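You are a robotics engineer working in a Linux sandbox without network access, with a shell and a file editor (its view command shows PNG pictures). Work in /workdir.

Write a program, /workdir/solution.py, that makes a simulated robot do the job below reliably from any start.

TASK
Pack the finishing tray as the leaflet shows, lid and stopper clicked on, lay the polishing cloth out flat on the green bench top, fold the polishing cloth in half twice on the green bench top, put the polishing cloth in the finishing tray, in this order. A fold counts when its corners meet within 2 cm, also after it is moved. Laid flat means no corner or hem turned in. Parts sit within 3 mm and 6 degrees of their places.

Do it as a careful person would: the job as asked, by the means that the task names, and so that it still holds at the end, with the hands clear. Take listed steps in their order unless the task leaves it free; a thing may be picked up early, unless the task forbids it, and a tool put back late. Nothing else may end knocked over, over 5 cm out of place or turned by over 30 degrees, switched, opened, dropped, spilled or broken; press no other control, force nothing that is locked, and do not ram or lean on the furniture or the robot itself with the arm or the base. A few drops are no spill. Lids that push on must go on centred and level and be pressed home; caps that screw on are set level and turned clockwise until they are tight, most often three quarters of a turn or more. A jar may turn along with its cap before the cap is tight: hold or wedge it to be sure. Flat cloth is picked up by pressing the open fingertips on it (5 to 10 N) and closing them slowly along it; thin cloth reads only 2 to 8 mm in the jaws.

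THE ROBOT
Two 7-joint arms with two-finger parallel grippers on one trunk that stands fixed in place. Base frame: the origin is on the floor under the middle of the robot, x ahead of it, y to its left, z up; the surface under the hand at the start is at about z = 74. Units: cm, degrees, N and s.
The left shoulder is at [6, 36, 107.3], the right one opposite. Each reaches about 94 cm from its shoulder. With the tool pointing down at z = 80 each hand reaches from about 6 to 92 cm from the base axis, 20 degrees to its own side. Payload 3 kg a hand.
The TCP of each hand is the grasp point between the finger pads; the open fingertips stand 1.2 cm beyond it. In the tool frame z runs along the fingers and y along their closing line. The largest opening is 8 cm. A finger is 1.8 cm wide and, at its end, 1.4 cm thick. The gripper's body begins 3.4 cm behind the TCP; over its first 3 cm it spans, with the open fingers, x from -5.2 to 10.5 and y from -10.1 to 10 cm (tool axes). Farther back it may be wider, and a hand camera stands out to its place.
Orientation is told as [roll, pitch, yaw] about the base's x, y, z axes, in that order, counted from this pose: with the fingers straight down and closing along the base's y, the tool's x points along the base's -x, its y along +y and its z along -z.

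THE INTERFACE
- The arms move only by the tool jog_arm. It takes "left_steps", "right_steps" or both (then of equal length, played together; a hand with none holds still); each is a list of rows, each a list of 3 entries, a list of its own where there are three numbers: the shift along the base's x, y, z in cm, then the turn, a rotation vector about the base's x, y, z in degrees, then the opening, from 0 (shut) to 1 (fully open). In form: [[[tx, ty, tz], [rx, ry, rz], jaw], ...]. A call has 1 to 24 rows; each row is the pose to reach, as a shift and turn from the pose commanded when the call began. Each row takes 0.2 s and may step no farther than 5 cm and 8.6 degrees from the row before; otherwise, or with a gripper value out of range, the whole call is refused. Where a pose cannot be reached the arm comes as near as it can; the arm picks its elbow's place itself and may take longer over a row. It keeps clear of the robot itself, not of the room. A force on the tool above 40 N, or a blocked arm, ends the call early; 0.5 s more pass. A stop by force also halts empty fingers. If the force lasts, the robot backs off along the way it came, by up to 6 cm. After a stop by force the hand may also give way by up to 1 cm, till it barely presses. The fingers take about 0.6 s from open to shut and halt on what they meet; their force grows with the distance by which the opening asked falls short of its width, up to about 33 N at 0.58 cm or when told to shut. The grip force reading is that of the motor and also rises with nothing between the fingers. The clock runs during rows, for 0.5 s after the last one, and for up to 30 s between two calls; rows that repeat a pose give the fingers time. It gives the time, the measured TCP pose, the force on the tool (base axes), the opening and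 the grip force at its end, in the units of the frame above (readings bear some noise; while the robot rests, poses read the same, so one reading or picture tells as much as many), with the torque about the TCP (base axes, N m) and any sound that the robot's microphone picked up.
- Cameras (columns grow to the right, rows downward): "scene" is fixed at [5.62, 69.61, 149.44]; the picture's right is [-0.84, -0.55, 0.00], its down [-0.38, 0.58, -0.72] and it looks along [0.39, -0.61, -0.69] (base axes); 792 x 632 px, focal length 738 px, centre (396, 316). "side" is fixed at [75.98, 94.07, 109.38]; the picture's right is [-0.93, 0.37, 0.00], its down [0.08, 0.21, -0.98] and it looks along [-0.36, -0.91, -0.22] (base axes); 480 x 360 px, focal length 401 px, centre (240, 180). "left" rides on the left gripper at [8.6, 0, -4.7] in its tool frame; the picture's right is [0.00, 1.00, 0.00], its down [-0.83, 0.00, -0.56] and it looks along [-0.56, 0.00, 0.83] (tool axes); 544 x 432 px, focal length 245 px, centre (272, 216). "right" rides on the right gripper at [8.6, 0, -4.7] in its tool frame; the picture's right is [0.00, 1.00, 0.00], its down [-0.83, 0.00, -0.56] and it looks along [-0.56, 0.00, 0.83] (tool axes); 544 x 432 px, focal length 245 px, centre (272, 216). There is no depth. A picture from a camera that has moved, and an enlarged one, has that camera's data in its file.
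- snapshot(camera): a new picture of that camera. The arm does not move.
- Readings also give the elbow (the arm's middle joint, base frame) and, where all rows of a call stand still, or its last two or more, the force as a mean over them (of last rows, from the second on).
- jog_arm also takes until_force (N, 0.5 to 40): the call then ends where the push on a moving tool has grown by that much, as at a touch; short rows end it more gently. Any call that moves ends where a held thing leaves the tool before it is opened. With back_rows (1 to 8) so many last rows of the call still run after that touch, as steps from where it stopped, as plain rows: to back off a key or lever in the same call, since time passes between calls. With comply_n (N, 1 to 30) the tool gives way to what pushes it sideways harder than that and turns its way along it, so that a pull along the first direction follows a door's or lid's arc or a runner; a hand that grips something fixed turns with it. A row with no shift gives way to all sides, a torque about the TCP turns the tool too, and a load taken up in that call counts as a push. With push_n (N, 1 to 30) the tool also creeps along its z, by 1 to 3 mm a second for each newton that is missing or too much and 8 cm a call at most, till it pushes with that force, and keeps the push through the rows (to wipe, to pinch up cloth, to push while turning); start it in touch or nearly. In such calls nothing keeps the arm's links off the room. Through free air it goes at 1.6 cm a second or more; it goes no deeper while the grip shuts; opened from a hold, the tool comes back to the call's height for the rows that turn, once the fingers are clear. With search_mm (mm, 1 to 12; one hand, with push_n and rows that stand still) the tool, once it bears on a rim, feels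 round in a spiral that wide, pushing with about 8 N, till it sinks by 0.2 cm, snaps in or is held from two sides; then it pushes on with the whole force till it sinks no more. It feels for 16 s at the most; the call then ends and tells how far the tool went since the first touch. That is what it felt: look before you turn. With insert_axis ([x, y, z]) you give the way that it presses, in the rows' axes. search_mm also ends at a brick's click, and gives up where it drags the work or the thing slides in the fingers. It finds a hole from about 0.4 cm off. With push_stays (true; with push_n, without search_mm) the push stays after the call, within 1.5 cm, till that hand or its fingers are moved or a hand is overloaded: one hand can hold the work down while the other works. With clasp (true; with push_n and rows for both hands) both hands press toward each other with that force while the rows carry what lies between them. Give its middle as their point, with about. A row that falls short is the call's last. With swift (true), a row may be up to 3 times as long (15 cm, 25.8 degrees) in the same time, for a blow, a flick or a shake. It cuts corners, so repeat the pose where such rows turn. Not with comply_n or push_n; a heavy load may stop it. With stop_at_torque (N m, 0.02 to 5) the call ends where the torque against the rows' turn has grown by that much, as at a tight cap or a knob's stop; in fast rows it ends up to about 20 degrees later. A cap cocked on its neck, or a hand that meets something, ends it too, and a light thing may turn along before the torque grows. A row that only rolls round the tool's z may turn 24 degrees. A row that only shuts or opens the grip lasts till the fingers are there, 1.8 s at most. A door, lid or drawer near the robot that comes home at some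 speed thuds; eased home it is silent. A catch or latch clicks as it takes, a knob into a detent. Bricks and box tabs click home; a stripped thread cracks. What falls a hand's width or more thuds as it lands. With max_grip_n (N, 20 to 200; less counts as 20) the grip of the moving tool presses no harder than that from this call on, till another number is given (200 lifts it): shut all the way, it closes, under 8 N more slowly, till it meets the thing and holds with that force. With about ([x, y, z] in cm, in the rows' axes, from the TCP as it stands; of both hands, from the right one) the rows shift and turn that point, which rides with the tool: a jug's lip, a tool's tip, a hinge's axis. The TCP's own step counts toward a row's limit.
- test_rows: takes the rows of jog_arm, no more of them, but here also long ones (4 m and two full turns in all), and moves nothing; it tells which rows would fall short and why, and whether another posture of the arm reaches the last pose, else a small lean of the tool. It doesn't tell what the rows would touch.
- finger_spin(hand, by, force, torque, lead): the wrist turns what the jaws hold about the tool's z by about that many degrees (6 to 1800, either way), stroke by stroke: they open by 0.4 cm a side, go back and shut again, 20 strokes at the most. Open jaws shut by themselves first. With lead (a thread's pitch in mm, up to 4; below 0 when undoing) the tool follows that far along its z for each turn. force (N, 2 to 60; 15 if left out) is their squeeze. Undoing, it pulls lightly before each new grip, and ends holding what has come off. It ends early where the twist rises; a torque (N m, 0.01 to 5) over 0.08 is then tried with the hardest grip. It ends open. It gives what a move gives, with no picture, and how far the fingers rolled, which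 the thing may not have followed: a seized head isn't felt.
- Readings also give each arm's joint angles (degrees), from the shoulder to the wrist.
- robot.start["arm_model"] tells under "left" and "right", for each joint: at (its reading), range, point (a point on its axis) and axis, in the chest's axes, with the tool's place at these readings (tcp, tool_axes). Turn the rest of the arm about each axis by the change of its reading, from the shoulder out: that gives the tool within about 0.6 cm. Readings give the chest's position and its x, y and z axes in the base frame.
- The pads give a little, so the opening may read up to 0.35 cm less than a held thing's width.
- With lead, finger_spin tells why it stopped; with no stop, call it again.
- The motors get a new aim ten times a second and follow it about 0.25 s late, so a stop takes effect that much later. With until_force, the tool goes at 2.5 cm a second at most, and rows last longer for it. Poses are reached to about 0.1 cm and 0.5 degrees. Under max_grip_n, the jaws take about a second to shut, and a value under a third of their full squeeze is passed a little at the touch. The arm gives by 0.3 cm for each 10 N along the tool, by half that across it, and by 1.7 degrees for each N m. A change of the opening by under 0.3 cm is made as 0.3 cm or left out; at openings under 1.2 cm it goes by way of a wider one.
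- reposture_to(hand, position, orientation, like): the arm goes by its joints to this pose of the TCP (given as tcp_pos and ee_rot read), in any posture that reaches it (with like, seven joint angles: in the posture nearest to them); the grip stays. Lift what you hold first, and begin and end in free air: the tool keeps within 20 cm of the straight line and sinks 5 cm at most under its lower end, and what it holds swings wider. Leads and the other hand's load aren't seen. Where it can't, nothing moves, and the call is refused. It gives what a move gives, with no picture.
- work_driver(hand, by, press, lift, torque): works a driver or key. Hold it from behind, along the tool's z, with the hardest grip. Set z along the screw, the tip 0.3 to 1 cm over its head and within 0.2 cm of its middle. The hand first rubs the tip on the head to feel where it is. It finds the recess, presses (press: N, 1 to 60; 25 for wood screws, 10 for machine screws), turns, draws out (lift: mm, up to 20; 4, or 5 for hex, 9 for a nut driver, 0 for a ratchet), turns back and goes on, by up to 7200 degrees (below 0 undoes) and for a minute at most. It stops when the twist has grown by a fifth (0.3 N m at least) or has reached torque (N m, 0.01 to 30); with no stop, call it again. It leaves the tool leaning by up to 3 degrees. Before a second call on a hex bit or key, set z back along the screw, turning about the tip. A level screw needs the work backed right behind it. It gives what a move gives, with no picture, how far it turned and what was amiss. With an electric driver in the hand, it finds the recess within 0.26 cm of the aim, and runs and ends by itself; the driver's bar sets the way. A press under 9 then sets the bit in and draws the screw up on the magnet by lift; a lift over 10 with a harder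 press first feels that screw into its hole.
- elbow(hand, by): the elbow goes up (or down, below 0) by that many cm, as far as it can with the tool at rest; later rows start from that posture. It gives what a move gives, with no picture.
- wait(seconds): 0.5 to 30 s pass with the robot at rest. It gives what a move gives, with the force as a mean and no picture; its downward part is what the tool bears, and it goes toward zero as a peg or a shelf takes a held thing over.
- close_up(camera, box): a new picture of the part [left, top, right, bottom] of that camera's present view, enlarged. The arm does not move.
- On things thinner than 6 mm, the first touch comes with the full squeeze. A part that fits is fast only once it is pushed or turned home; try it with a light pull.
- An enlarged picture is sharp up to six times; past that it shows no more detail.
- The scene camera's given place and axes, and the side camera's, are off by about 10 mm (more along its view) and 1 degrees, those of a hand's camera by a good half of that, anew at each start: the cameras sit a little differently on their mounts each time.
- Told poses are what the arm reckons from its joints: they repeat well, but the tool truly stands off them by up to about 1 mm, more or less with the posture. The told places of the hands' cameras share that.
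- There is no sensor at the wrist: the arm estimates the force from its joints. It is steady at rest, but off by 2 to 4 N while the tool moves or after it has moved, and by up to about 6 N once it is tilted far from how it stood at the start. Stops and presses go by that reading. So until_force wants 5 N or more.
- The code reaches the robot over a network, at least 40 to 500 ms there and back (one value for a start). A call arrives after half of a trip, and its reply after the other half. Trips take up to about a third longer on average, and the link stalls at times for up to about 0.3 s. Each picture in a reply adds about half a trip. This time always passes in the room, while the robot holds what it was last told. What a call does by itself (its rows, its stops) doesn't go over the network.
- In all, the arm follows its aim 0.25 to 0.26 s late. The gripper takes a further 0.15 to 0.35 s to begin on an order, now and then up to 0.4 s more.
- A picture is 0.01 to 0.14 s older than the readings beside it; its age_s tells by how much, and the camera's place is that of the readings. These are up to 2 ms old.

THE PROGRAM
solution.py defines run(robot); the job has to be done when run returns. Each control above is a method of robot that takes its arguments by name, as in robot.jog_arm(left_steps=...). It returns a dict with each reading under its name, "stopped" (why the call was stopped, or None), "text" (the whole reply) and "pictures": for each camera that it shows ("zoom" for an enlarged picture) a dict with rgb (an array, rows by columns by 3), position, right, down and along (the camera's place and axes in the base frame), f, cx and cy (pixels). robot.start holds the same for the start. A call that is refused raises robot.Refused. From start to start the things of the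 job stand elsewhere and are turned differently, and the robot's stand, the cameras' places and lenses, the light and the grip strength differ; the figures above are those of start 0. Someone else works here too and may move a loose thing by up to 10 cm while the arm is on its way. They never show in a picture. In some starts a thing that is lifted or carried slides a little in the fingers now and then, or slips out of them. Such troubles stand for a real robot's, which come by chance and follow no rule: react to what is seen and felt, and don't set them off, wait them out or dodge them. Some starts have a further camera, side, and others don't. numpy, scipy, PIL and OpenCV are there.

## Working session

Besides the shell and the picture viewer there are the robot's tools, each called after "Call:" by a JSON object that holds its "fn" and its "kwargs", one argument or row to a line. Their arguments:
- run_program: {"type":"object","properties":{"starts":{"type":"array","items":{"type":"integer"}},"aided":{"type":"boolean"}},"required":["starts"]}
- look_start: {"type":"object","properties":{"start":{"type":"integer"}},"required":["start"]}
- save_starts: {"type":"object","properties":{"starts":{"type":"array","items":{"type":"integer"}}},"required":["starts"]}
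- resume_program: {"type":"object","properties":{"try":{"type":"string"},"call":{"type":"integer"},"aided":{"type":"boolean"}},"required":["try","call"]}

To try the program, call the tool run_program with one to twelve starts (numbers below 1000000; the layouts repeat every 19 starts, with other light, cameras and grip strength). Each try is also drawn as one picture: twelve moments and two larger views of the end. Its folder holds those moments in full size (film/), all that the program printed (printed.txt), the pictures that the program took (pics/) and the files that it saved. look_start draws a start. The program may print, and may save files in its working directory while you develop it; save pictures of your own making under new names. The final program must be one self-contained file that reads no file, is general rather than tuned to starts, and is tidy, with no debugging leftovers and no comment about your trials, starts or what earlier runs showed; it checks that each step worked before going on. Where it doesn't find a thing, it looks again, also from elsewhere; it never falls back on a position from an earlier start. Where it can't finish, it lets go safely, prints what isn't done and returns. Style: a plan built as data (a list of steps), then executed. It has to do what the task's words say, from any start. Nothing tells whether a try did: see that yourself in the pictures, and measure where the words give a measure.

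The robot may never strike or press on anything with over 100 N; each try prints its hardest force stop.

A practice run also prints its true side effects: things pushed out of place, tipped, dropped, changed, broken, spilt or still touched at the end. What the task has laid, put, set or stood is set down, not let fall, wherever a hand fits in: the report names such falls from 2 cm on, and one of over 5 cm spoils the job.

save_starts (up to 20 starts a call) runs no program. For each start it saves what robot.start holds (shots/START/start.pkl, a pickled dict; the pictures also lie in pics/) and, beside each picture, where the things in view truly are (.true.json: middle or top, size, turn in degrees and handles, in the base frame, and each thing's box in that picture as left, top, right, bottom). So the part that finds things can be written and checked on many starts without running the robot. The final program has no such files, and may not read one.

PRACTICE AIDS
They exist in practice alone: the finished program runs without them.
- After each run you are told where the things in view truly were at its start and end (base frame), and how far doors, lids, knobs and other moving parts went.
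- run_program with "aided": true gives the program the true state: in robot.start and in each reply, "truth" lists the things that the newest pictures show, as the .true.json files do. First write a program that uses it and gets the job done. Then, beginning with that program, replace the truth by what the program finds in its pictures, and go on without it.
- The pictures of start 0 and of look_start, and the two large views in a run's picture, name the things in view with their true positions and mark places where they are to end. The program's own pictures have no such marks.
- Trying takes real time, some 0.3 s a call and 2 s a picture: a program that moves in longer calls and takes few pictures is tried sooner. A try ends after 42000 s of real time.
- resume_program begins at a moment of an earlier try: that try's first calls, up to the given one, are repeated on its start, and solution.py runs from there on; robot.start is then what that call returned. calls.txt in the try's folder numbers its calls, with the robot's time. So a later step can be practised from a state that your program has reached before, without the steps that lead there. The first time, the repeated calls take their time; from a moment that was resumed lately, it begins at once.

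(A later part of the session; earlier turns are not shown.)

```bash
cd /workdir && cat src/h_cloth.py
```

```text
# ---------------------------------------------------------------- handling the cloth

PINCH_OPENING = 4.2
EAR_OPENING = 3.6
PINCH_FORCE = 7.0
FINGER_STEP = 0.34
LEAST_FORCE = 3.2
ROOMY = 35.0
HANG_Z = 117.0
NEAREST_X = 16.0
LEAN_BACK = 15.0
ROUNDS = 30


@dataclass
class Pinch:
    """A pose for the open fingertips on the cloth, and how far inside the hem that is."""
    cost: float
    position: np.ndarray
    axes: np.ndarray
    opening: float = PINCH_OPENING
    inside: float = 0.0
    drift: np.ndarray = 0.0


@dataclass
class Lift:
    """Pinches for both hands on one hem; once that is swung square, the hands lay it away (1) or toward (-1) the robot."""
    cost: float
    pinches: dict
    spin: float
    way: int


def fingertips_at(xy, axes):
    """The TCP's position when the fingertips rest on the cloth at this point."""
    return at(xy - TIP * axes[:2, 2], BENCH_Z + 0.1 + tip_height(axes))


def finger_drop(axes, opening):
    """How far the TCP stands above the lower of the opened fingers."""
    return tip_height(axes) + (opening / 2 + 1.4) * abs(axes[2, 1])


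def best_pair(left, right):
    """The cheapest two of these pinches that the hands can make at once, as {hand: pinch}; empty if there are none."""
    for a, b in sorted(product(left, right), key=lambda pair: pair[0].cost + pair[1].cost):
        if arms_apart((a.position, a.axes), (b.position, b.axes)):
            return {"left": a, "right": b}
    return {}


class ClothHands:
    """Looking at the cloth, pinching it up and laying it down."""

    def __init__(self, site):
        self.site, self.rig = site, site.rig
        self.where = self.outline = None
        self.tare, self.missed = {}, []

    @property
    def front(self):
        return self.site.bench[0][0]

    @property
    def lane(self):
        return max(0.0, self.site.tray.foot[1] + 38)

    @property
    def back(self):
        leaflet = self.site.leaflet
        return np.interp([self.lane - 18, self.lane + 18], leaflet[:, 1], leaflet[:, 0]).min()

    @property
    def middle(self):
        """Where the cloth is laid out: between the bench's edge and the leaflet, and not too near the shoulders."""
        return np.array([max((self.front + self.back) / 2, min(38.5, self.back - 18)), self.lane])

    def look(self):
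        """Measure the cloth from four pictures."""
        site = self.site
        if self.where is None:
            self.where = site.heap[:, :2].mean(0) if len(site.heap) else self.middle
            site.heap = np.zeros((0, 3))
        x, y = min(self.where[0], 56.0), float(np.clip(self.where[1], -8, 14))
        views = [view for back, z, pitch in ((0, 119, 21), (18, 117, -2)) for view in site.views_from(
            {h: eye_pose([max(x - back, 22), y + 18 * SIDE[h], z], 0, pitch) for h in HANDS})]
        self.outline = Outline(views, site)
        self.where = self.outline.centre
        note(self.rig, views, self.outline)
        return self.outline

    def poses_at(self, hand, xy, yaws, opening, margin=0.8):
        """The ways in which the hand can set its fingertips down here with one of these yaws."""
        obstacles, found = self.site.obstacles(), []
        obstacles = obstacles[np.linalg.norm(obstacles[:, :2] - xy, axis=1) < 35]
        for yaw in yaws:
            for pitch in (0, 15, -15, 30):
                axes = tool(yaw, pitch)
                position = fingertips_at(xy, axes)
                cramped = max(0.0, ROOMY - stretch(hand, position, axes))
                if (cramped < 6.0 and reachable(hand, position, axes)
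                        and (not len(obstacles) or clearance(obstacles, position, axes, opening) > margin)):
                    cost = abs(pitch) / 30 + abs(twist(hand, position, axes) + 10) / 150 + cramped / 2
                    found.append(Pinch(cost, position, axes, opening))
        return found

    def pinches(self, hand, anchor, inward, margin=0.1):
        """Pinches near this anchor that have both fingertips that far inside the cloth, best first."""
        outline, target, found = self.outline, anchor.point, []
        offsets = Grid((-8, -8), (8, 8), 0.2).points(0)[..., :2].reshape(-1, 2)
        offsets = offsets[outline.depth(target + offsets @ [inward, across(inward)]) > 0.8 + margin]
        centres = target + offsets @ [inward, across(inward)]
        again = any(np.linalg.norm(target - xy) < 7 for xy in self.missed)
        opening, overlap = PINCH_OPENING + 0.8 * again, 0.8 if anchor.corner > 0.7 and not again and margin < 1 else 1.5
        spans = np.array([[x, side * y] for side in (1, -1) for x in (-0.9, 0.9) for y in (0.8, opening / 2, opening / 2 + overlap)])
        shunned = sum(2.0 * (np.linalg.norm(centres - xy, axis=1) < 1.5) for xy in self.missed)
        for yaw in bearing(inward) + np.arange(-67.5, 91, 22.5):
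            prints = centres[:, None] + spans @ [heading(yaw), heading(yaw + 90)]
            cost = (np.abs(offsets) @ [0.6, 0.35] + 1.2 * np.maximum(outline.height(prints).max(1) - LOW, 0)
                    + shunned + 100 * ((outline.depth(prints) < margin) | ~self.site.open_bench(prints)).any(1))
            if cost.min(initial=100) < 100:
                best = int(np.argmin(cost))
                inside = offsets[best, 0] + opening / 2 * abs(heading(yaw + 90) @ inward)
                found += [Pinch(pose.cost + cost[best], pose.position, pose.axes, opening, inside)
                          for pose in self.poses_at(hand, centres[best], (yaw, yaw + 180), opening)]
        return sorted(found, key=lambda pinch: pinch.cost)

    def lean(self, hand, position, axes, line=LEFTWARD, wish=0.0):
        """The angle nearest to the wish at which the tool can lean about this line, for the arm's reach and the leaflet's sake."""
        backdrop = self.site.backdrop()
        return next((a for a in sorted(np.arange(-45, 46, 7.5), key=lambda a: abs(a - wish - 0.1))
                     if NEAREST + 1.0 < stretch(hand, position, turn(line, a) @ axes) < FARTHEST
                     and clearance(backdrop, position, turn(line, a) @ axes, PINCH_OPENING) > 0.8), wish)

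    def lifts(self, first, second, top_only):
        """The best way to lift the cloth by two anchors for each way of sharing them between the hands.

        Fingertips that keep off the edge take the top layer only, which opens a doubled cloth.
        """
        outline, span = self.outline, np.linalg.norm(second.point - first.point)
        if (outline.centre - first.point) @ across(second.point - first.point) < 0:
            first, second = second, first
        inward, promise = across(unit(second.point - first.point)), outline.promise(first, second)
        for way, ends in ((-1, (first, second)), (1, (second, first))):
            spin = wrap(90 - bearing(ends[0].point - ends[1].point))
            if abs(spin) > 115:
                continue
            options = {h: [] for h in HANDS}
            for h, end in zip(HANDS, ends):
                for pinch in self.pinches(h, end, inward, 1.5 if top_only and end.angle > 65 else 0.1):
                    yaw = yaw_of(h, pinch.axes) + spin
                    if -185 < SIDE[h] * yaw < 50 and len(options[h]) < 24:
                        pinch.cost += abs(wrap(yaw + 90, 180)) / (10 if promise > 0.8 else 60)
                        options[h].append(pinch)
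            pinches = best_pair(*options.values())
            if pinches:
                cost = sum(pinch.cost for pinch in pinches.values()) + abs(spin) / 90 - 40 * promise
                yield Lift(cost - 2 * way * (outline.openness > 0.8), pinches, spin, way)

    def best_lift(self, top_only):
        outline, best = self.outline, None
        pairs = [pair for pair in combinations(outline.anchors(), 2) if np.linalg.norm(pair[0].point - pair[1].point) > 12.5]
        for pair in sorted(pairs, key=lambda pair: -outline.promise(*pair))[:12]:
            if best is not None and 4 - 40 * outline.promise(*pair) > best.cost:
                break
            best = min(filter(None, [best, *self.lifts(*pair, top_only)]), key=lambda lift: lift.cost, default=None)
        return best

    def take_tare(self):
        self.tare = {h: float(np.clip(self.rig.force(h)[2], -2.5, 2.5)) for h in HANDS}

    def touch(self, pinches):
        """Set the fingertips down on the cloth; whether they got to their places."""
        rig, legs = self.rig, {}
        mark(rig, pinches)
        for h, pinch in pinches.items():
            wide, jaw = at(pinch.position[:2] + [-3, 6 * SIDE[h] * (len(pinches) - 1)], 101.0), pinch.opening / FULL_OPEN
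            legs[h] = [((rig.pos(h) + wide) / 2, between(h, rig.axes(h), pinch.axes, 0.5), jaw), (wide, pinch.axes, jaw),
                       (at(pinch.position, 85.0), pinch.axes, jaw)]
        rig.follow(legs)
        rig.raise_elbows()
        rig.follow({h: [(pinch.position + UP * 1.5, pinch.axes, None)] for h, pinch in pinches.items()}, step=1.5)
        if any(np.linalg.norm(rig.pos(h) - pinch.position - UP * 1.5) > 0.7 for h, pinch in pinches.items()):
            return False
        self.take_tare()
        for h, pinch in pinches.items():
            felt = rig.move(h, pinch.position + UP * 0.05, pinch.axes, step=0.3, until_force=6.0)["stopped"]
            if not felt and np.linalg.norm(rig.pos(h) - pinch.position) > 0.6:
                return False
        return True

    def press(self, strokes, force=PINCH_FORCE):
        """Keep the fingertips pressed down through {hand: [(shift, opening), ...]}; a tightly folded arm presses less."""
        rig, tare = self.rig, max(self.tare[h] for h in strokes)
        gentle = min(np.interp(stretch(h, rig.pos(h), rig.axes(h)), (31.5, 34, 38), (LEAST_FORCE, 6.0, 14.0)) + self.tare[h]
                     for h in strokes)
        return rig.follow({h: [(rig.pos(h) + shift + 0.02 * (k % 2) * rig.axes(h)[:, 0], None, width / FULL_OPEN)
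                               for k, (shift, width) in enumerate(stroke[:1] * 3 + stroke)]
                           for h, stroke in strokes.items()}, push_n=max(min(force + tare, gentle), LEAST_FORCE + tare, 1.0))

    def rise(self, height, hands=HANDS):
        self.rig.follow({h: [(self.rig.pos(h) + UP * height, None, None)] for h in hands}, step=1.5)

    def gather(self, pinches, force):
        """Close the pressed fingertips along the cloth, going on more gently after a stop by force."""
        rig = self.rig
        for _ in range(4):
            widths = {h: rig.width(h) for h in pinches}
            shut = np.r_[0, np.linspace(0, 1, int(max(widths.values()) / FINGER_STEP) + 1), 1, 1, 1]
            stopped = self.press({h: [(before * width * pinches[h].drift, (1 - now) * width) for before, now in zip(shut, shut[1:])]
                                  for h, width in widths.items()}, force)["stopped"]
            if not stopped:
                break
            if "force" in stopped:
                force = max(force / 2, LEAST_FORCE)

    def pinch(self, pinches, force=PINCH_FORCE, together=False):
        """Pinch the cloth up; whether every hand holds it."""
        rig = self.rig
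        if self.touch(pinches):
            for group in [pinches] if together else [{h: pinches[h]} for h in pinches]:
                self.gather(group, force)
            log("pinch", *["%s stretch %.0f tare %.1f z %.2f w %.2f" % (h, stretch(h, rig.pos(h), rig.axes(h)), self.tare[h], rig.pos(h)[2] - pinches[h].position[2], rig.width(h)) for h in pinches])
            rig.follow({h: [(rig.pos(h) + UP * 2.5, None, 0.0)] for h in pinches}, step=1.5)
            log("pinched", *[rig.width(h) for h in pinches])
        missed = [pinch.position[:2] for h, pinch in pinches.items() if not self.holds(h)]
        self.missed = missed and self.missed + missed
        return not missed

    def holds(self, hand):
        return 0.08 < self.rig.width(hand) < 1.8

    def release(self, hands=HANDS, opening=PINCH_OPENING):
        """Open the hands just over the bench, and lift them."""
        rig, jaw = self.rig, opening / FULL_OPEN
        low = {h: at(rig.pos(h), max(rig.pos(h)[2], BENCH_Z + 0.6 + finger_drop(rig.axes(h), opening))) for h in hands}
        rig.follow({h: [(low[h], None, jaw / 2), (None, None, jaw), (None, None, jaw), (None, None, jaw),
                        (low[h] + UP * 8, None, None)] for h in hands}, step=2.0)

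    def trail(self):
        """Lift the cloth by a corner or tip and draw it far along the bench, so that its lowest corner trails."""
        rig, site, outline = self.rig, self.site, self.outline
        for anchor in sorted(outline.anchors(), key=lambda anchor: anchor.angle - 100 * (anchor.corner + anchor.hem)):
            options = self.pinches("left", anchor, anchor.inward)
            if options:
                break
        else:
            raise Trouble("no edge of the cloth is within reach")
        site.park("right")
        if not self.pinch({"left": options[0]}):
            return self.release(["left"])
        x = float(np.clip(self.back - 18, 39, 52))
        end = np.array([x, min(site.bench[1][1] - 6, 40.0), BENCH_Z + 2.5])
        start, axes = np.array([x, max(site.tray.foot[1] + 20, end[1] - 58), 119.0]), tool(-90, -35)
        while stretch("left", start, axes) > FARTHEST - 2:
            start[1] += 1.0
        here = rig.pos("left")
        rig.follow({"left": [(at((here + [x, here[1], 0]) / 2, 100), None, None),
                             (np.array([x, min(here[1], 15), 121]), between("left", rig.axes("left"), tool(-90), 0.5), None),
                             (start, axes, None), (start + [0, 12, -7], None, None),
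                             (end + [0, -8, 2], tool(-90), None), (end, None, None)]}, step=3.5)
        self.release(["left"])
        self.where = end[:2] - [0, 22]

    def hang(self, lift):
        """Lift the hem, swing it square and pull it taut; the distance between the hands."""
        rig = self.rig
        held = {h: rig.pos(h) for h in HANDS}
        centre, gap = (held["left"] + held["right"]) / 2, np.linalg.norm(held["left"] - held["right"])
        top = at(self.middle, HANG_Z)
        rig.follow({h: [(at((centre + top) / 2 + turn(UP, lift.spin / 2) @ (held[h] - centre), 100),
                         turn(UP, lift.spin / 2) @ rig.axes(h), None),
                        (top + [0, SIDE[h] * gap / 2, 0], turn(UP, lift.spin) @ rig.axes(h), None)] for h in HANDS}, step=2.5)
        rig.raise_elbows()
        for _ in range(3):
            taut = rig.follow({h: [(rig.pos(h) + [0, np.clip(21 - gap / 2, 0.5, 5.5) * SIDE[h], 0], None, None)] for h in HANDS},
                              step=0.25, until_force=5.0)["stopped"]
            gap = np.linalg.norm(rig.pos("left") - rig.pos("right"))
            if taut or gap > 41 or not all(map(self.holds, HANDS)):
                break
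        rel(rig, "hang gap %.1f" % gap, picture=True)
        return gap - 0.3

    def lay(self, lift, gap):
        """Lower the hanging cloth while drawing it along, so that it comes down from its lower hem on.

        On the way out, the bench's edge strokes open what is turned under.
        """
        rig, way = self.rig, lift.way
        square = gap > 27 and all(abs(rig.axes(h)[0, 1]) > 0.9 for h in HANDS) and (way > 0 or self.front > 26)
        length = CLOTH_SIDE - np.mean([pinch.inside for pinch in lift.pinches.values()])
        start = max(self.front - 4, NEAREST_X) if way > 0 else self.back - 1
        end = self.middle[0] + way * (min(length, 28.5) - CLOTH_SIDE / 2 - 3.0 - square)
        sags = ((0, 6), (5, 10), (12, 15), (18, 18)) if way > 0 else ((0, -1), (3, 2), (10, 7), (17, 14.5))
        profile = [(start - way, HANG_Z - BENCH_Z - TIP, 0), *[(start + way * run, length - sag, 0) for run, sag in sags],
                   (end - 6 * way, 6.5, LEAN_BACK), (end, 2.5, LEAN_BACK), (end - 0.7 * way, 1.0, LEAN_BACK),
                   (end - 0.7 * way, 0.5, LEAN_BACK)]
        paths = {h: [] for h in HANDS}
        for h, (x, height, lean) in product(HANDS, profile):
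            upright = tool(yaw_of(h, rig.axes(h))) if gap > 22 else rig.axes(h)
            position = np.array([x, self.middle[1] + SIDE[h] * gap / 2, BENCH_Z + TIP + height])
            axes = turn(LEFTWARD, self.lean(h, position, upright, wish=-way * lean * (gap > 22))) @ upright
            paths[h].append((position + UP * (finger_drop(axes, 0.3) - TIP), axes, None))
        rig.follow({h: paths[h][:1] for h in HANDS}, step=2.5)
        rig.call("wait", seconds=1.0)
        rig.follow({h: paths[h][1:-2] for h in HANDS}, step=2.0)
        rig.follow({h: paths[h][-2:] for h in HANDS}, step=0.7)
        if square:
            self.draw_hem_out(way)
        else:
            self.slip_out()
        self.where = self.middle

    def draw_hem_out(self, way):
        """Let go of the hem with the front fingers pressed on it, so that it cannot fall back or curl under."""
        rig, legs = self.rig, {}
        self.take_tare()
        for h in HANDS:
            axes = turn(LEFTWARD, 4.0 * way) @ tool(yaw_of(h, rig.axes(h)))
            legs[h] = [(fingertips_at((rig.pos(h) + TIP * rig.axes(h)[:, 2])[:2], axes) + UP * 0.15, axes, None)]
        rig.follow(legs, step=0.3, swing=5.0)
        pull = np.clip(self.back - 8.8 - max(rig.pos(h)[0] for h in HANDS), 0, 2.5)
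        stroke = [(0.0, width) for width in np.linspace(0, 6.6, 12)] + [(run, 6.6) for run in np.linspace(0, pull, 8)]
        self.press({h: [(AHEAD * way * run + UP * 0.035 * width, width) for run, width in stroke] for h in HANDS}, 4.5)
        self.rise(8)

    def slip_out(self):
        """Open the hands a little and take them out sideways."""
        rig, jaw = self.rig, 2.0 / FULL_OPEN
        low = {h: rig.pos(h) + UP * abs(rig.axes(h)[2, 1]) for h in HANDS}
        rig.follow({h: [(low[h], None, jaw)] * 3 + [(low[h] + LEFTWARD * SIDE[h] * 3, None, jaw)] for h in HANDS}, step=1.0)
        self.release()

    def fingertips_on(self, hand, xy):
        """The poses in which the shut fingers can press on this point."""
        return self.poses_at(hand, xy, (0, -90 * SIDE[hand], 180), 0.0) if self.site.open_bench(xy, 0.7) else []

    def smooth(self):
        """Press a fingertip on each corner of the slackest hem and draw them out; whether there was one to do."""
        quad, frame, out = self.outline.quad(), self.outline.frame(), self.outline.lying_out()
        centre = np.clip(frame.mean(0), self.middle - [0.5, 20], self.middle + [0.5, 20])
        spin = turn(UP, np.clip(bearing(frame[1] - frame[0]), -2, 2))[:2, :2]
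        shifts = (centre + (CLOTH_SIDE / 2 + 0.3) * CORNERS @ spin.T - quad) * out[:, None]
        needs = (shifts * CORNERS).max(1)
        spots = np.where(out[:, None], quad - 1.5 * CORNERS, frame - 6.0 * CORNERS)
        for pair in sorted(([2, 1], [3, 0], [2, 3], [0, 1]), key=lambda pair: (sum(pair) != 3) - needs[pair].max()):
            pinches = best_pair(*(self.fingertips_on(h, spots[k]) for h, k in zip(HANDS, pair)))
            if needs[pair].max() > 0.8 and pinches:
                outward = CORNERS[pair].mean(0)
                strokes = shifts[pair] - np.outer(np.minimum(shifts[pair] @ outward, 0), outward)
                log("smooth", pair, strokes.round(1).tolist())
                if self.touch(pinches):
                    self.press({h: [(share * at(stroke, 0), 0.0) for share in np.linspace(0, 1, 12)]
                                for h, stroke in zip(HANDS, strokes)}, LEAST_FORCE)
                self.rise(6)
                tag("smooth")
                return True
        return False

    def open_ear(self, k):
        """Brush this turned-in corner out and bend its crease the other way, while the other hand holds the cloth."""
        rig, frame, options = self.rig, self.outline.frame(), []
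        outward = unit(frame[k] - frame.mean(0))
        for hand, held in product(HANDS, ((k + 1) % 4, k - 1)):
            yaws = bearing(outward) + np.add.outer((90, -90), (0, 15, -15, 30, -30)).ravel()
            poses = {hand: self.poses_at(hand, frame[k] - 2.8 * outward, yaws, EAR_OPENING, 0.2),
                     OTHER[hand]: self.fingertips_on(OTHER[hand], frame[held] - 5 * CORNERS[held])}
            for pose in poses[hand]:
                pose.cost += 3 * abs(pose.axes[2, 0]) + abs(pose.axes[:2, 0] @ outward)
                pose.position -= at(6 * outward, 0)
            options += [(hand, pinches) for pinches in [best_pair(poses["left"], poses["right"])] if pinches]
        if not options:
            return
        hand, pinches = min(options, key=lambda option: sum(pinch.cost for pinch in option[1].values()))
        if self.touch(pinches):
            start = pinches[hand].position + UP * 0.15
            rig.follow({OTHER[hand]: [(None, None, None)] * 4}, push_n=LEAST_FORCE + 0.5, push_stays=True)
            rig.follow({hand: [(start, None, None), (start + at(6 * outward, 0), None, None)]}, step=0.6)
            self.press({hand: [(0.0, EAR_OPENING - less) for less in np.r_[np.linspace(0, 2, 6), np.linspace(2, 0, 6), 0, 0]]})
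        self.rise(6)
        tag("ear %d" % k)

    def finish(self):
        """Smooth the cloth and open its ears, for as long as that promises to make it flat; whether it is."""
        opened = []
        for _ in range(7):
            if self.outline.is_flat() or not self.outline.is_open():
                break
            ears = np.flatnonzero(~self.outline.lying_out() & (self.outline.overhang < 0))
            if (len(ears) and self.outline.openness > 0.95) or not self.smooth():
                if not len(ears) or opened.count(ears[0]) > 1:
                    break
                self.open_ear(ears[0])
                opened.append(ears[0])
            self.look()
        return self.outline.is_flat()

    def spread(self):
        """Work the cloth open, each time lifting it by the two points that promise most, until it lies flat."""
        widest, stalled = 0.0, 0
        for _ in range(ROUNDS):
            self.look()
            if self.finish():
                return
            outline = self.outline
            stalled = 0 if outline.openness > min(widest + 0.04, 0.75) else stalled + 1
            widest = max(widest, outline.openness)
            liftable = stalled < 4 and outline.centre[0] < self.back - 6
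            lift = self.best_lift(stalled % 2 == 1 and not self.missed) if liftable else None
            if lift is None:
                tag("trail")
                widest = 0.0
                self.trail()
            elif self.pinch(lift.pinches):
                tag(("away" if lift.way > 0 else "toward") + " %.0f" % lift.cost)
                self.lay(lift, self.hang(lift))
            else:
                tag("miss")
                self.release()
        raise Trouble("the cloth does not lie flat")
```

```bash
cd /workdir && cat src/a_head.py src/b_rig.py; cat build.sh; cat exp/e5.py
```

```text
"""Pack the finishing tray, then spread, fold and stow the polishing cloth.

Everything is found in the pictures of the two hand cameras. Lengths are in cm and angles in degrees, in the base frame.
"""

from dataclasses import dataclass
from functools import partial
from itertools import combinations, product
from typing import Callable

import numpy as np
import cv2
from scipy import ndimage, optimize
from scipy.spatial.transform import Rotation

HANDS = ("left", "right")
SIDE = {"left": 1.0, "right": -1.0}
OTHER = {"left": "right", "right": "left"}
SHOULDER = {"left": np.array([6.0, 36.0, 107.3]), "right": np.array([6.0, -36.0, 107.3])}
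BENCH_Z = 74.0
BENCH_TINT = np.array([0.82, 1.0, 0.87])
TIP = 1.2
FULL_OPEN = 8.0
TOOL_DOWN = np.diag([-1.0, 1.0, -1.0])
CAMERA_IN_TOOL = np.array([8.6, 0.0, -4.7])
CAMERA_AXES = np.array([[0.0, -0.827, -0.562], [1.0, 0.0, 0.0], [0.0, -0.562, 0.827]])
AHEAD, LEFTWARD, UP = np.eye(3)


class Trouble(Exception):
    """A step could not be carried out."""


def unit(v):
    v = np.asarray(v, float)
    return v / max(np.linalg.norm(v), 1e-9)


def at(xy, z):
    return np.array([xy[0], xy[1], z], float)


def heading(deg):
    return np.array([np.cos(np.radians(deg)), np.sin(np.radians(deg))])


def bearing(v):
    return np.degrees(np.arctan2(v[1], v[0]))


def across(v):
    """The level vector turned a quarter turn to the left."""
    return np.stack([-v[..., 1], v[..., 0]], -1)


def wrap(deg, period=360.0):
    return (deg + period / 2) % period - period / 2


def turn(axis, deg):
    return Rotation.from_rotvec(unit(axis) * np.radians(deg)).as_matrix()


def angle_between(first, second):
    return np.degrees(Rotation.from_matrix(second @ first.T).magnitude())


def tool(yaw=0.0, pitch=0.0, roll=0.0):
    """Tool axes; a positive pitch swings the fingers toward the camera's side."""
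    return Rotation.from_euler("xyz", [roll, pitch, yaw], degrees=True).as_matrix() @ TOOL_DOWN


def tip_height(axes):
    """How far the TCP stands above the fingers' lowest edge."""
    return TIP * abs(axes[2, 2]) + 0.9 * abs(axes[2, 0])


# ---------------------------------------------------------------- cameras

class View:
    """A picture together with the place and axes of the camera that took it."""

    def __init__(self, picture, correction=None, gain=None):
        self.rgb = np.clip(picture["rgb"] * (1.0 if gain is None else gain), 0, 255).astype(np.uint8)
        self.f = float(picture["f"])
        self.centre = np.array([picture["cx"], picture["cy"]], float) - 0.5
        self.told_pos = np.array(picture["position"], float)
        told = np.column_stack([picture["right"], picture["down"], picture["along"]])
        self.told_axes = Rotation.from_matrix(told).as_matrix()
        self.correct(np.zeros(6) if correction is None else correction)

    def correct(self, correction):
        self.pos = self.told_pos + self.told_axes @ correction[:3]
        self.axes = self.told_axes @ Rotation.from_rotvec(np.radians(correction[3:6])).as_matrix()

    def project(self, points):
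        local = (np.asarray(points, float) - self.pos) @ self.axes
        return self.centre + self.f * local[..., :2] / np.maximum(local[..., 2:], 1e-3)

    def rays(self, pixels):
        flat = (np.asarray(pixels, float) - self.centre) / self.f
        return np.concatenate([flat, np.ones(flat.shape[:-1] + (1,))], -1) @ self.axes.T

    def on_plane(self, pixels, z):
        rays = self.rays(pixels)
        return self.pos + rays * ((z - self.pos[2]) / np.minimum(rays[..., 2:], -1e-3))

    def sample(self, image, points, border=0):
        px = np.clip(self.project(points), -1e4, 1e4).astype(np.float32)
        flat = px.reshape(-1, px.shape[-2], 2)
        out = cv2.remap(image, flat[..., 0], flat[..., 1], cv2.INTER_LINEAR,
                        borderMode=cv2.BORDER_CONSTANT, borderValue=border)
        return out.reshape(px.shape[:-1] + image.shape[2:])


class Grid:
    """A level raster over the bench: rows run along the base's x, columns along its y."""

    def __init__(self, low, high, cell):
        self.low, self.cell = np.array(low, float), cell
        self.shape = tuple(np.ceil((np.array(high) - self.low) / cell).astype(int) + 1)

    def points(self, z):
        return self.world(np.moveaxis(np.indices(self.shape), 0, -1), z)

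    def world(self, cells, z=None):
        xy = self.low + self.cell * np.asarray(cells, float)
        return xy if z is None else np.concatenate([xy, np.full(xy.shape[:-1] + (1,), z)], -1)

    def cells(self, xy):
        return (np.asarray(xy, float)[..., :2] - self.low) / self.cell


# ---------------------------------------------------------------- arms

NEAREST, FARTHEST = 22.3, 69.0
LONGEST_ROW = 4.9


def stretch(hand, position, axes):
    """How far the wrist would stand from the shoulder."""
    arm = position - 20.7 * axes[:, 2] - SHOULDER[hand]
    along = arm @ axes[:, 2]
    return np.hypot(np.linalg.norm(arm - along * axes[:, 2]) - 8.8, along)


def yaw_of(hand, axes):
    """The tool's yaw, counted the way round that this hand's last joint can take."""
    return wrap(bearing(axes[:, 1]) - 90 + 50 * SIDE[hand]) - 50 * SIDE[hand]


def twist(hand, position, axes):
    """The last joint's turn from the arm's plane; positive toward its nearer stop."""
    return SIDE[hand] * (yaw_of(hand, axes) - bearing(position - SHOULDER[hand]))


def between(hand, first, last, share):
    """Tool axes on the way from first to last, turning the way round that the last joint can take."""
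    yaws = yaw_of(hand, first), yaw_of(hand, last)
    leans = turn(UP, -yaws[0]) @ first, turn(UP, -yaws[1]) @ last
    change = Rotation.from_matrix(leans[1] @ leans[0].T).as_rotvec()
    return turn(UP, yaws[0] + share * (yaws[1] - yaws[0])) @ Rotation.from_rotvec(share * change).as_matrix() @ leans[0]


def reachable(hand, position, axes):
    """Whether the hand can take this pose and rise straight up from it."""
    nearest = min(stretch(hand, position + UP * rise, axes) for rise in (0, 6, 12, 18))
    return (nearest > NEAREST + 0.5 and stretch(hand, position, axes) < FARTHEST
            and -185 < twist(hand, position, axes) < 108)


def keep_off(hand, position, axes):
    """The position, moved away from the shoulder if the elbow could not fold that far."""
    while stretch(hand, position, axes) < NEAREST:
        position = position + 0.2 * unit(at(position - 20.7 * axes[:, 2] - SHOULDER[hand], 0))
    return position


class Rig:
    """The two arms and their cameras, driven by poses in the base frame."""

    def __init__(self, robot):
        self.robot = robot
        self.state = dict(robot.start)
        self.jaw = {h: min(1.0, self.width(h) / FULL_OPEN) for h in HANDS}
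        pictures = robot.start["pictures"] or {h: robot.snapshot(camera=h)["pictures"][h] for h in HANDS}
        self.lens = {h: (pictures[h]["f"], np.array([pictures[h]["cx"], pictures[h]["cy"]])) for h in HANDS}
        self.correction = {}
        self.gain = {}
        self.heard = ""

    def call(self, name, **arguments):
        reply = getattr(self.robot, name)(**arguments)
        if "left_tcp_pos" in reply:
            self.state = reply
        self.heard += str(reply.get("heard") or "")
        return reply

    def pos(self, hand):
        return np.array(self.state[hand + "_tcp_pos"], float)

    def axes(self, hand):
        roll, pitch, yaw = self.state[hand + "_ee_rot"]
        return tool(yaw, pitch, roll)

    def width(self, hand):
        return self.state[hand + "_grip_width"]

    def force(self, hand):
        return np.array(self.state[hand + "_wrist_force"], float)

    def rows(self, paths, step, swing):
        """Rows for {hand: [(position, axes, opening), ...]}; None keeps a part of the pose."""
        now = {h: (self.pos(h), self.axes(h), self.jaw[h]) for h in paths}
        origin = dict(now)
        rows = {h: [] for h in paths}
        for leg in zip(*paths.values()):
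            goal = {h: tuple(old if new is None else new for old, new in zip(now[h], pose))
                    for h, pose in zip(paths, leg)}
            spin = {h: Rotation.from_matrix(goal[h][1] @ now[h][1].T).as_rotvec() for h in paths}
            count = max(max(np.linalg.norm(goal[h][0] - now[h][0]) / step,
                            np.degrees(np.linalg.norm(spin[h])) / swing) for h in paths)
            count = max(1, int(np.ceil(count - 1e-6)))
            for h in paths:
                for share in np.arange(1, count + 1) / count:
                    axes = Rotation.from_rotvec(share * spin[h]).as_matrix() @ now[h][1]
                    before = (rows[h] or [origin[h]])[-1][0]
                    shift = keep_off(h, now[h][0] + share * (goal[h][0] - now[h][0]), axes) - before
                    rows[h].append((before + unit(shift) * min(np.linalg.norm(shift), LONGEST_ROW), axes,
                                    now[h][2] + share * (goal[h][2] - now[h][2])))
            now = goal
        return origin, rows

    def follow(self, paths, step=4.0, swing=8.0, **options):
        """Move the hands together through their waypoints; ends early where a call is stopped."""
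        origin, rows = self.rows(paths, step, swing)
        total = len(next(iter(rows.values())))
        size = int(np.ceil(total / np.ceil(total / 24)))
        for first in range(0, total, size):
            steps = {}
            for h in paths:
                chunk = rows[h][first:first + size]
                steps[h + "_steps"] = [
                    [(p - origin[h][0]).tolist(),
                     Rotation.from_matrix(axes @ origin[h][1].T).as_rotvec(degrees=True).tolist(),
                     float(np.clip(jaw, 0, 1))] for p, axes, jaw in chunk]
                origin[h] = chunk[-1]
                self.jaw[h] = chunk[-1][2]
            reply = self.call("jog_arm", **steps, **options)
            if reply["stopped"]:
                break
        return reply

    def move(self, hand, position=None, axes=None, jaw=None, **options):
        return self.follow({hand: [(position, axes, jaw)]}, **options)

    def raise_elbows(self):
        """Bring back an elbow that has swung in toward the other arm."""
        for h in HANDS:
            wrist = self.pos(h) - 20.7 * self.axes(h)[:, 2] - SHOULDER[h]
            if SIDE[h] * (self.state[h + "_elbow"] - SHOULDER[h])[:2] @ across(unit(wrist[:2])) < -6:
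                self.call("elbow", hand=h, by=20)

    def look(self, camera):
        picture = self.call("snapshot", camera=camera)["pictures"][camera]
        return View(picture, self.correction.get(camera), self.gain.get(camera))

    def close_look(self, hand, point, radius):
        """An enlarged picture, from the hand's camera, of what lies round this point."""
        local = ((point - self.pos(hand)) @ self.axes(hand) - CAMERA_IN_TOOL) @ CAMERA_AXES
        focal, centre = self.lens[hand]
        half = min(focal * radius / local[2] / centre[1], 1.0) * centre
        middle = np.clip(centre + focal * local[:2] / local[2], half, 2 * centre - half)
        box = [int(round(edge)) for edge in (*(middle - half), *(middle + half))]
        picture = self.call("close_up", camera=hand, box=box)["pictures"]["zoom"]
        return View(picture, self.correction.get(hand), self.gain.get(hand))
#!/bin/bash
# usage: build.sh [experiment file]   (no argument: the final program)
cd /workdir
if [ -n "$1" ]; then cat src/[a-y]_*.py exp/common.py "$1" > solution.py
else cat src/[a-y]_*.py | grep -vE '^ *(log|note|mark|rel|keep|in_hand|tag)\(' > solution.py; fi
python3 -m py_compile solution.py && wc -l solution.py
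import dataclasses
def lip(ch, run=1.8, depth=1.4, f=3.2, w=4.6, **k):
    rig, o = ch.rig, ch.outline; q = o.quad(); line = unit(q[[1, 2]].mean(0) - q[[0, 3]].mean(0))
    O = o.rim(q.mean(0), -line); A = tool(bearing(line)); h = "right"
    ch.touch({h: Pinch(0, fingertips_at(O + depth * line, A), A, w)})
    ch.press({h: [(at(s * line, 0), w) for s in np.r_[np.linspace(0, run, 8), run, run]]}, f)
    rig.follow({h: [(rig.pos(h) + UP * 3, None, None), (at(O + 4 * line, 84), None, None)]}, step=1.0)
    im = rig.close_look(h, at(O, 74.2), 9).rgb; shot(rig, cv2.resize(im, (521, 521))); rel(rig, "lip")
    ch.fold(dataclasses.replace(SECOND_FOLD, **k))
def run(robot):
    V = eval(open("/workdir/variants.txt").read()); folder, fn, v = V[variant() % len(V)]; log("variant", fn, v)
    rig, site, pk = resume(robot, folder)
    ch = Folder(site); ch.where = ch.middle; ch.look()
    try: globals()[fn](ch, **v)
    except Trouble as e: log("TROUBLE", e)
```

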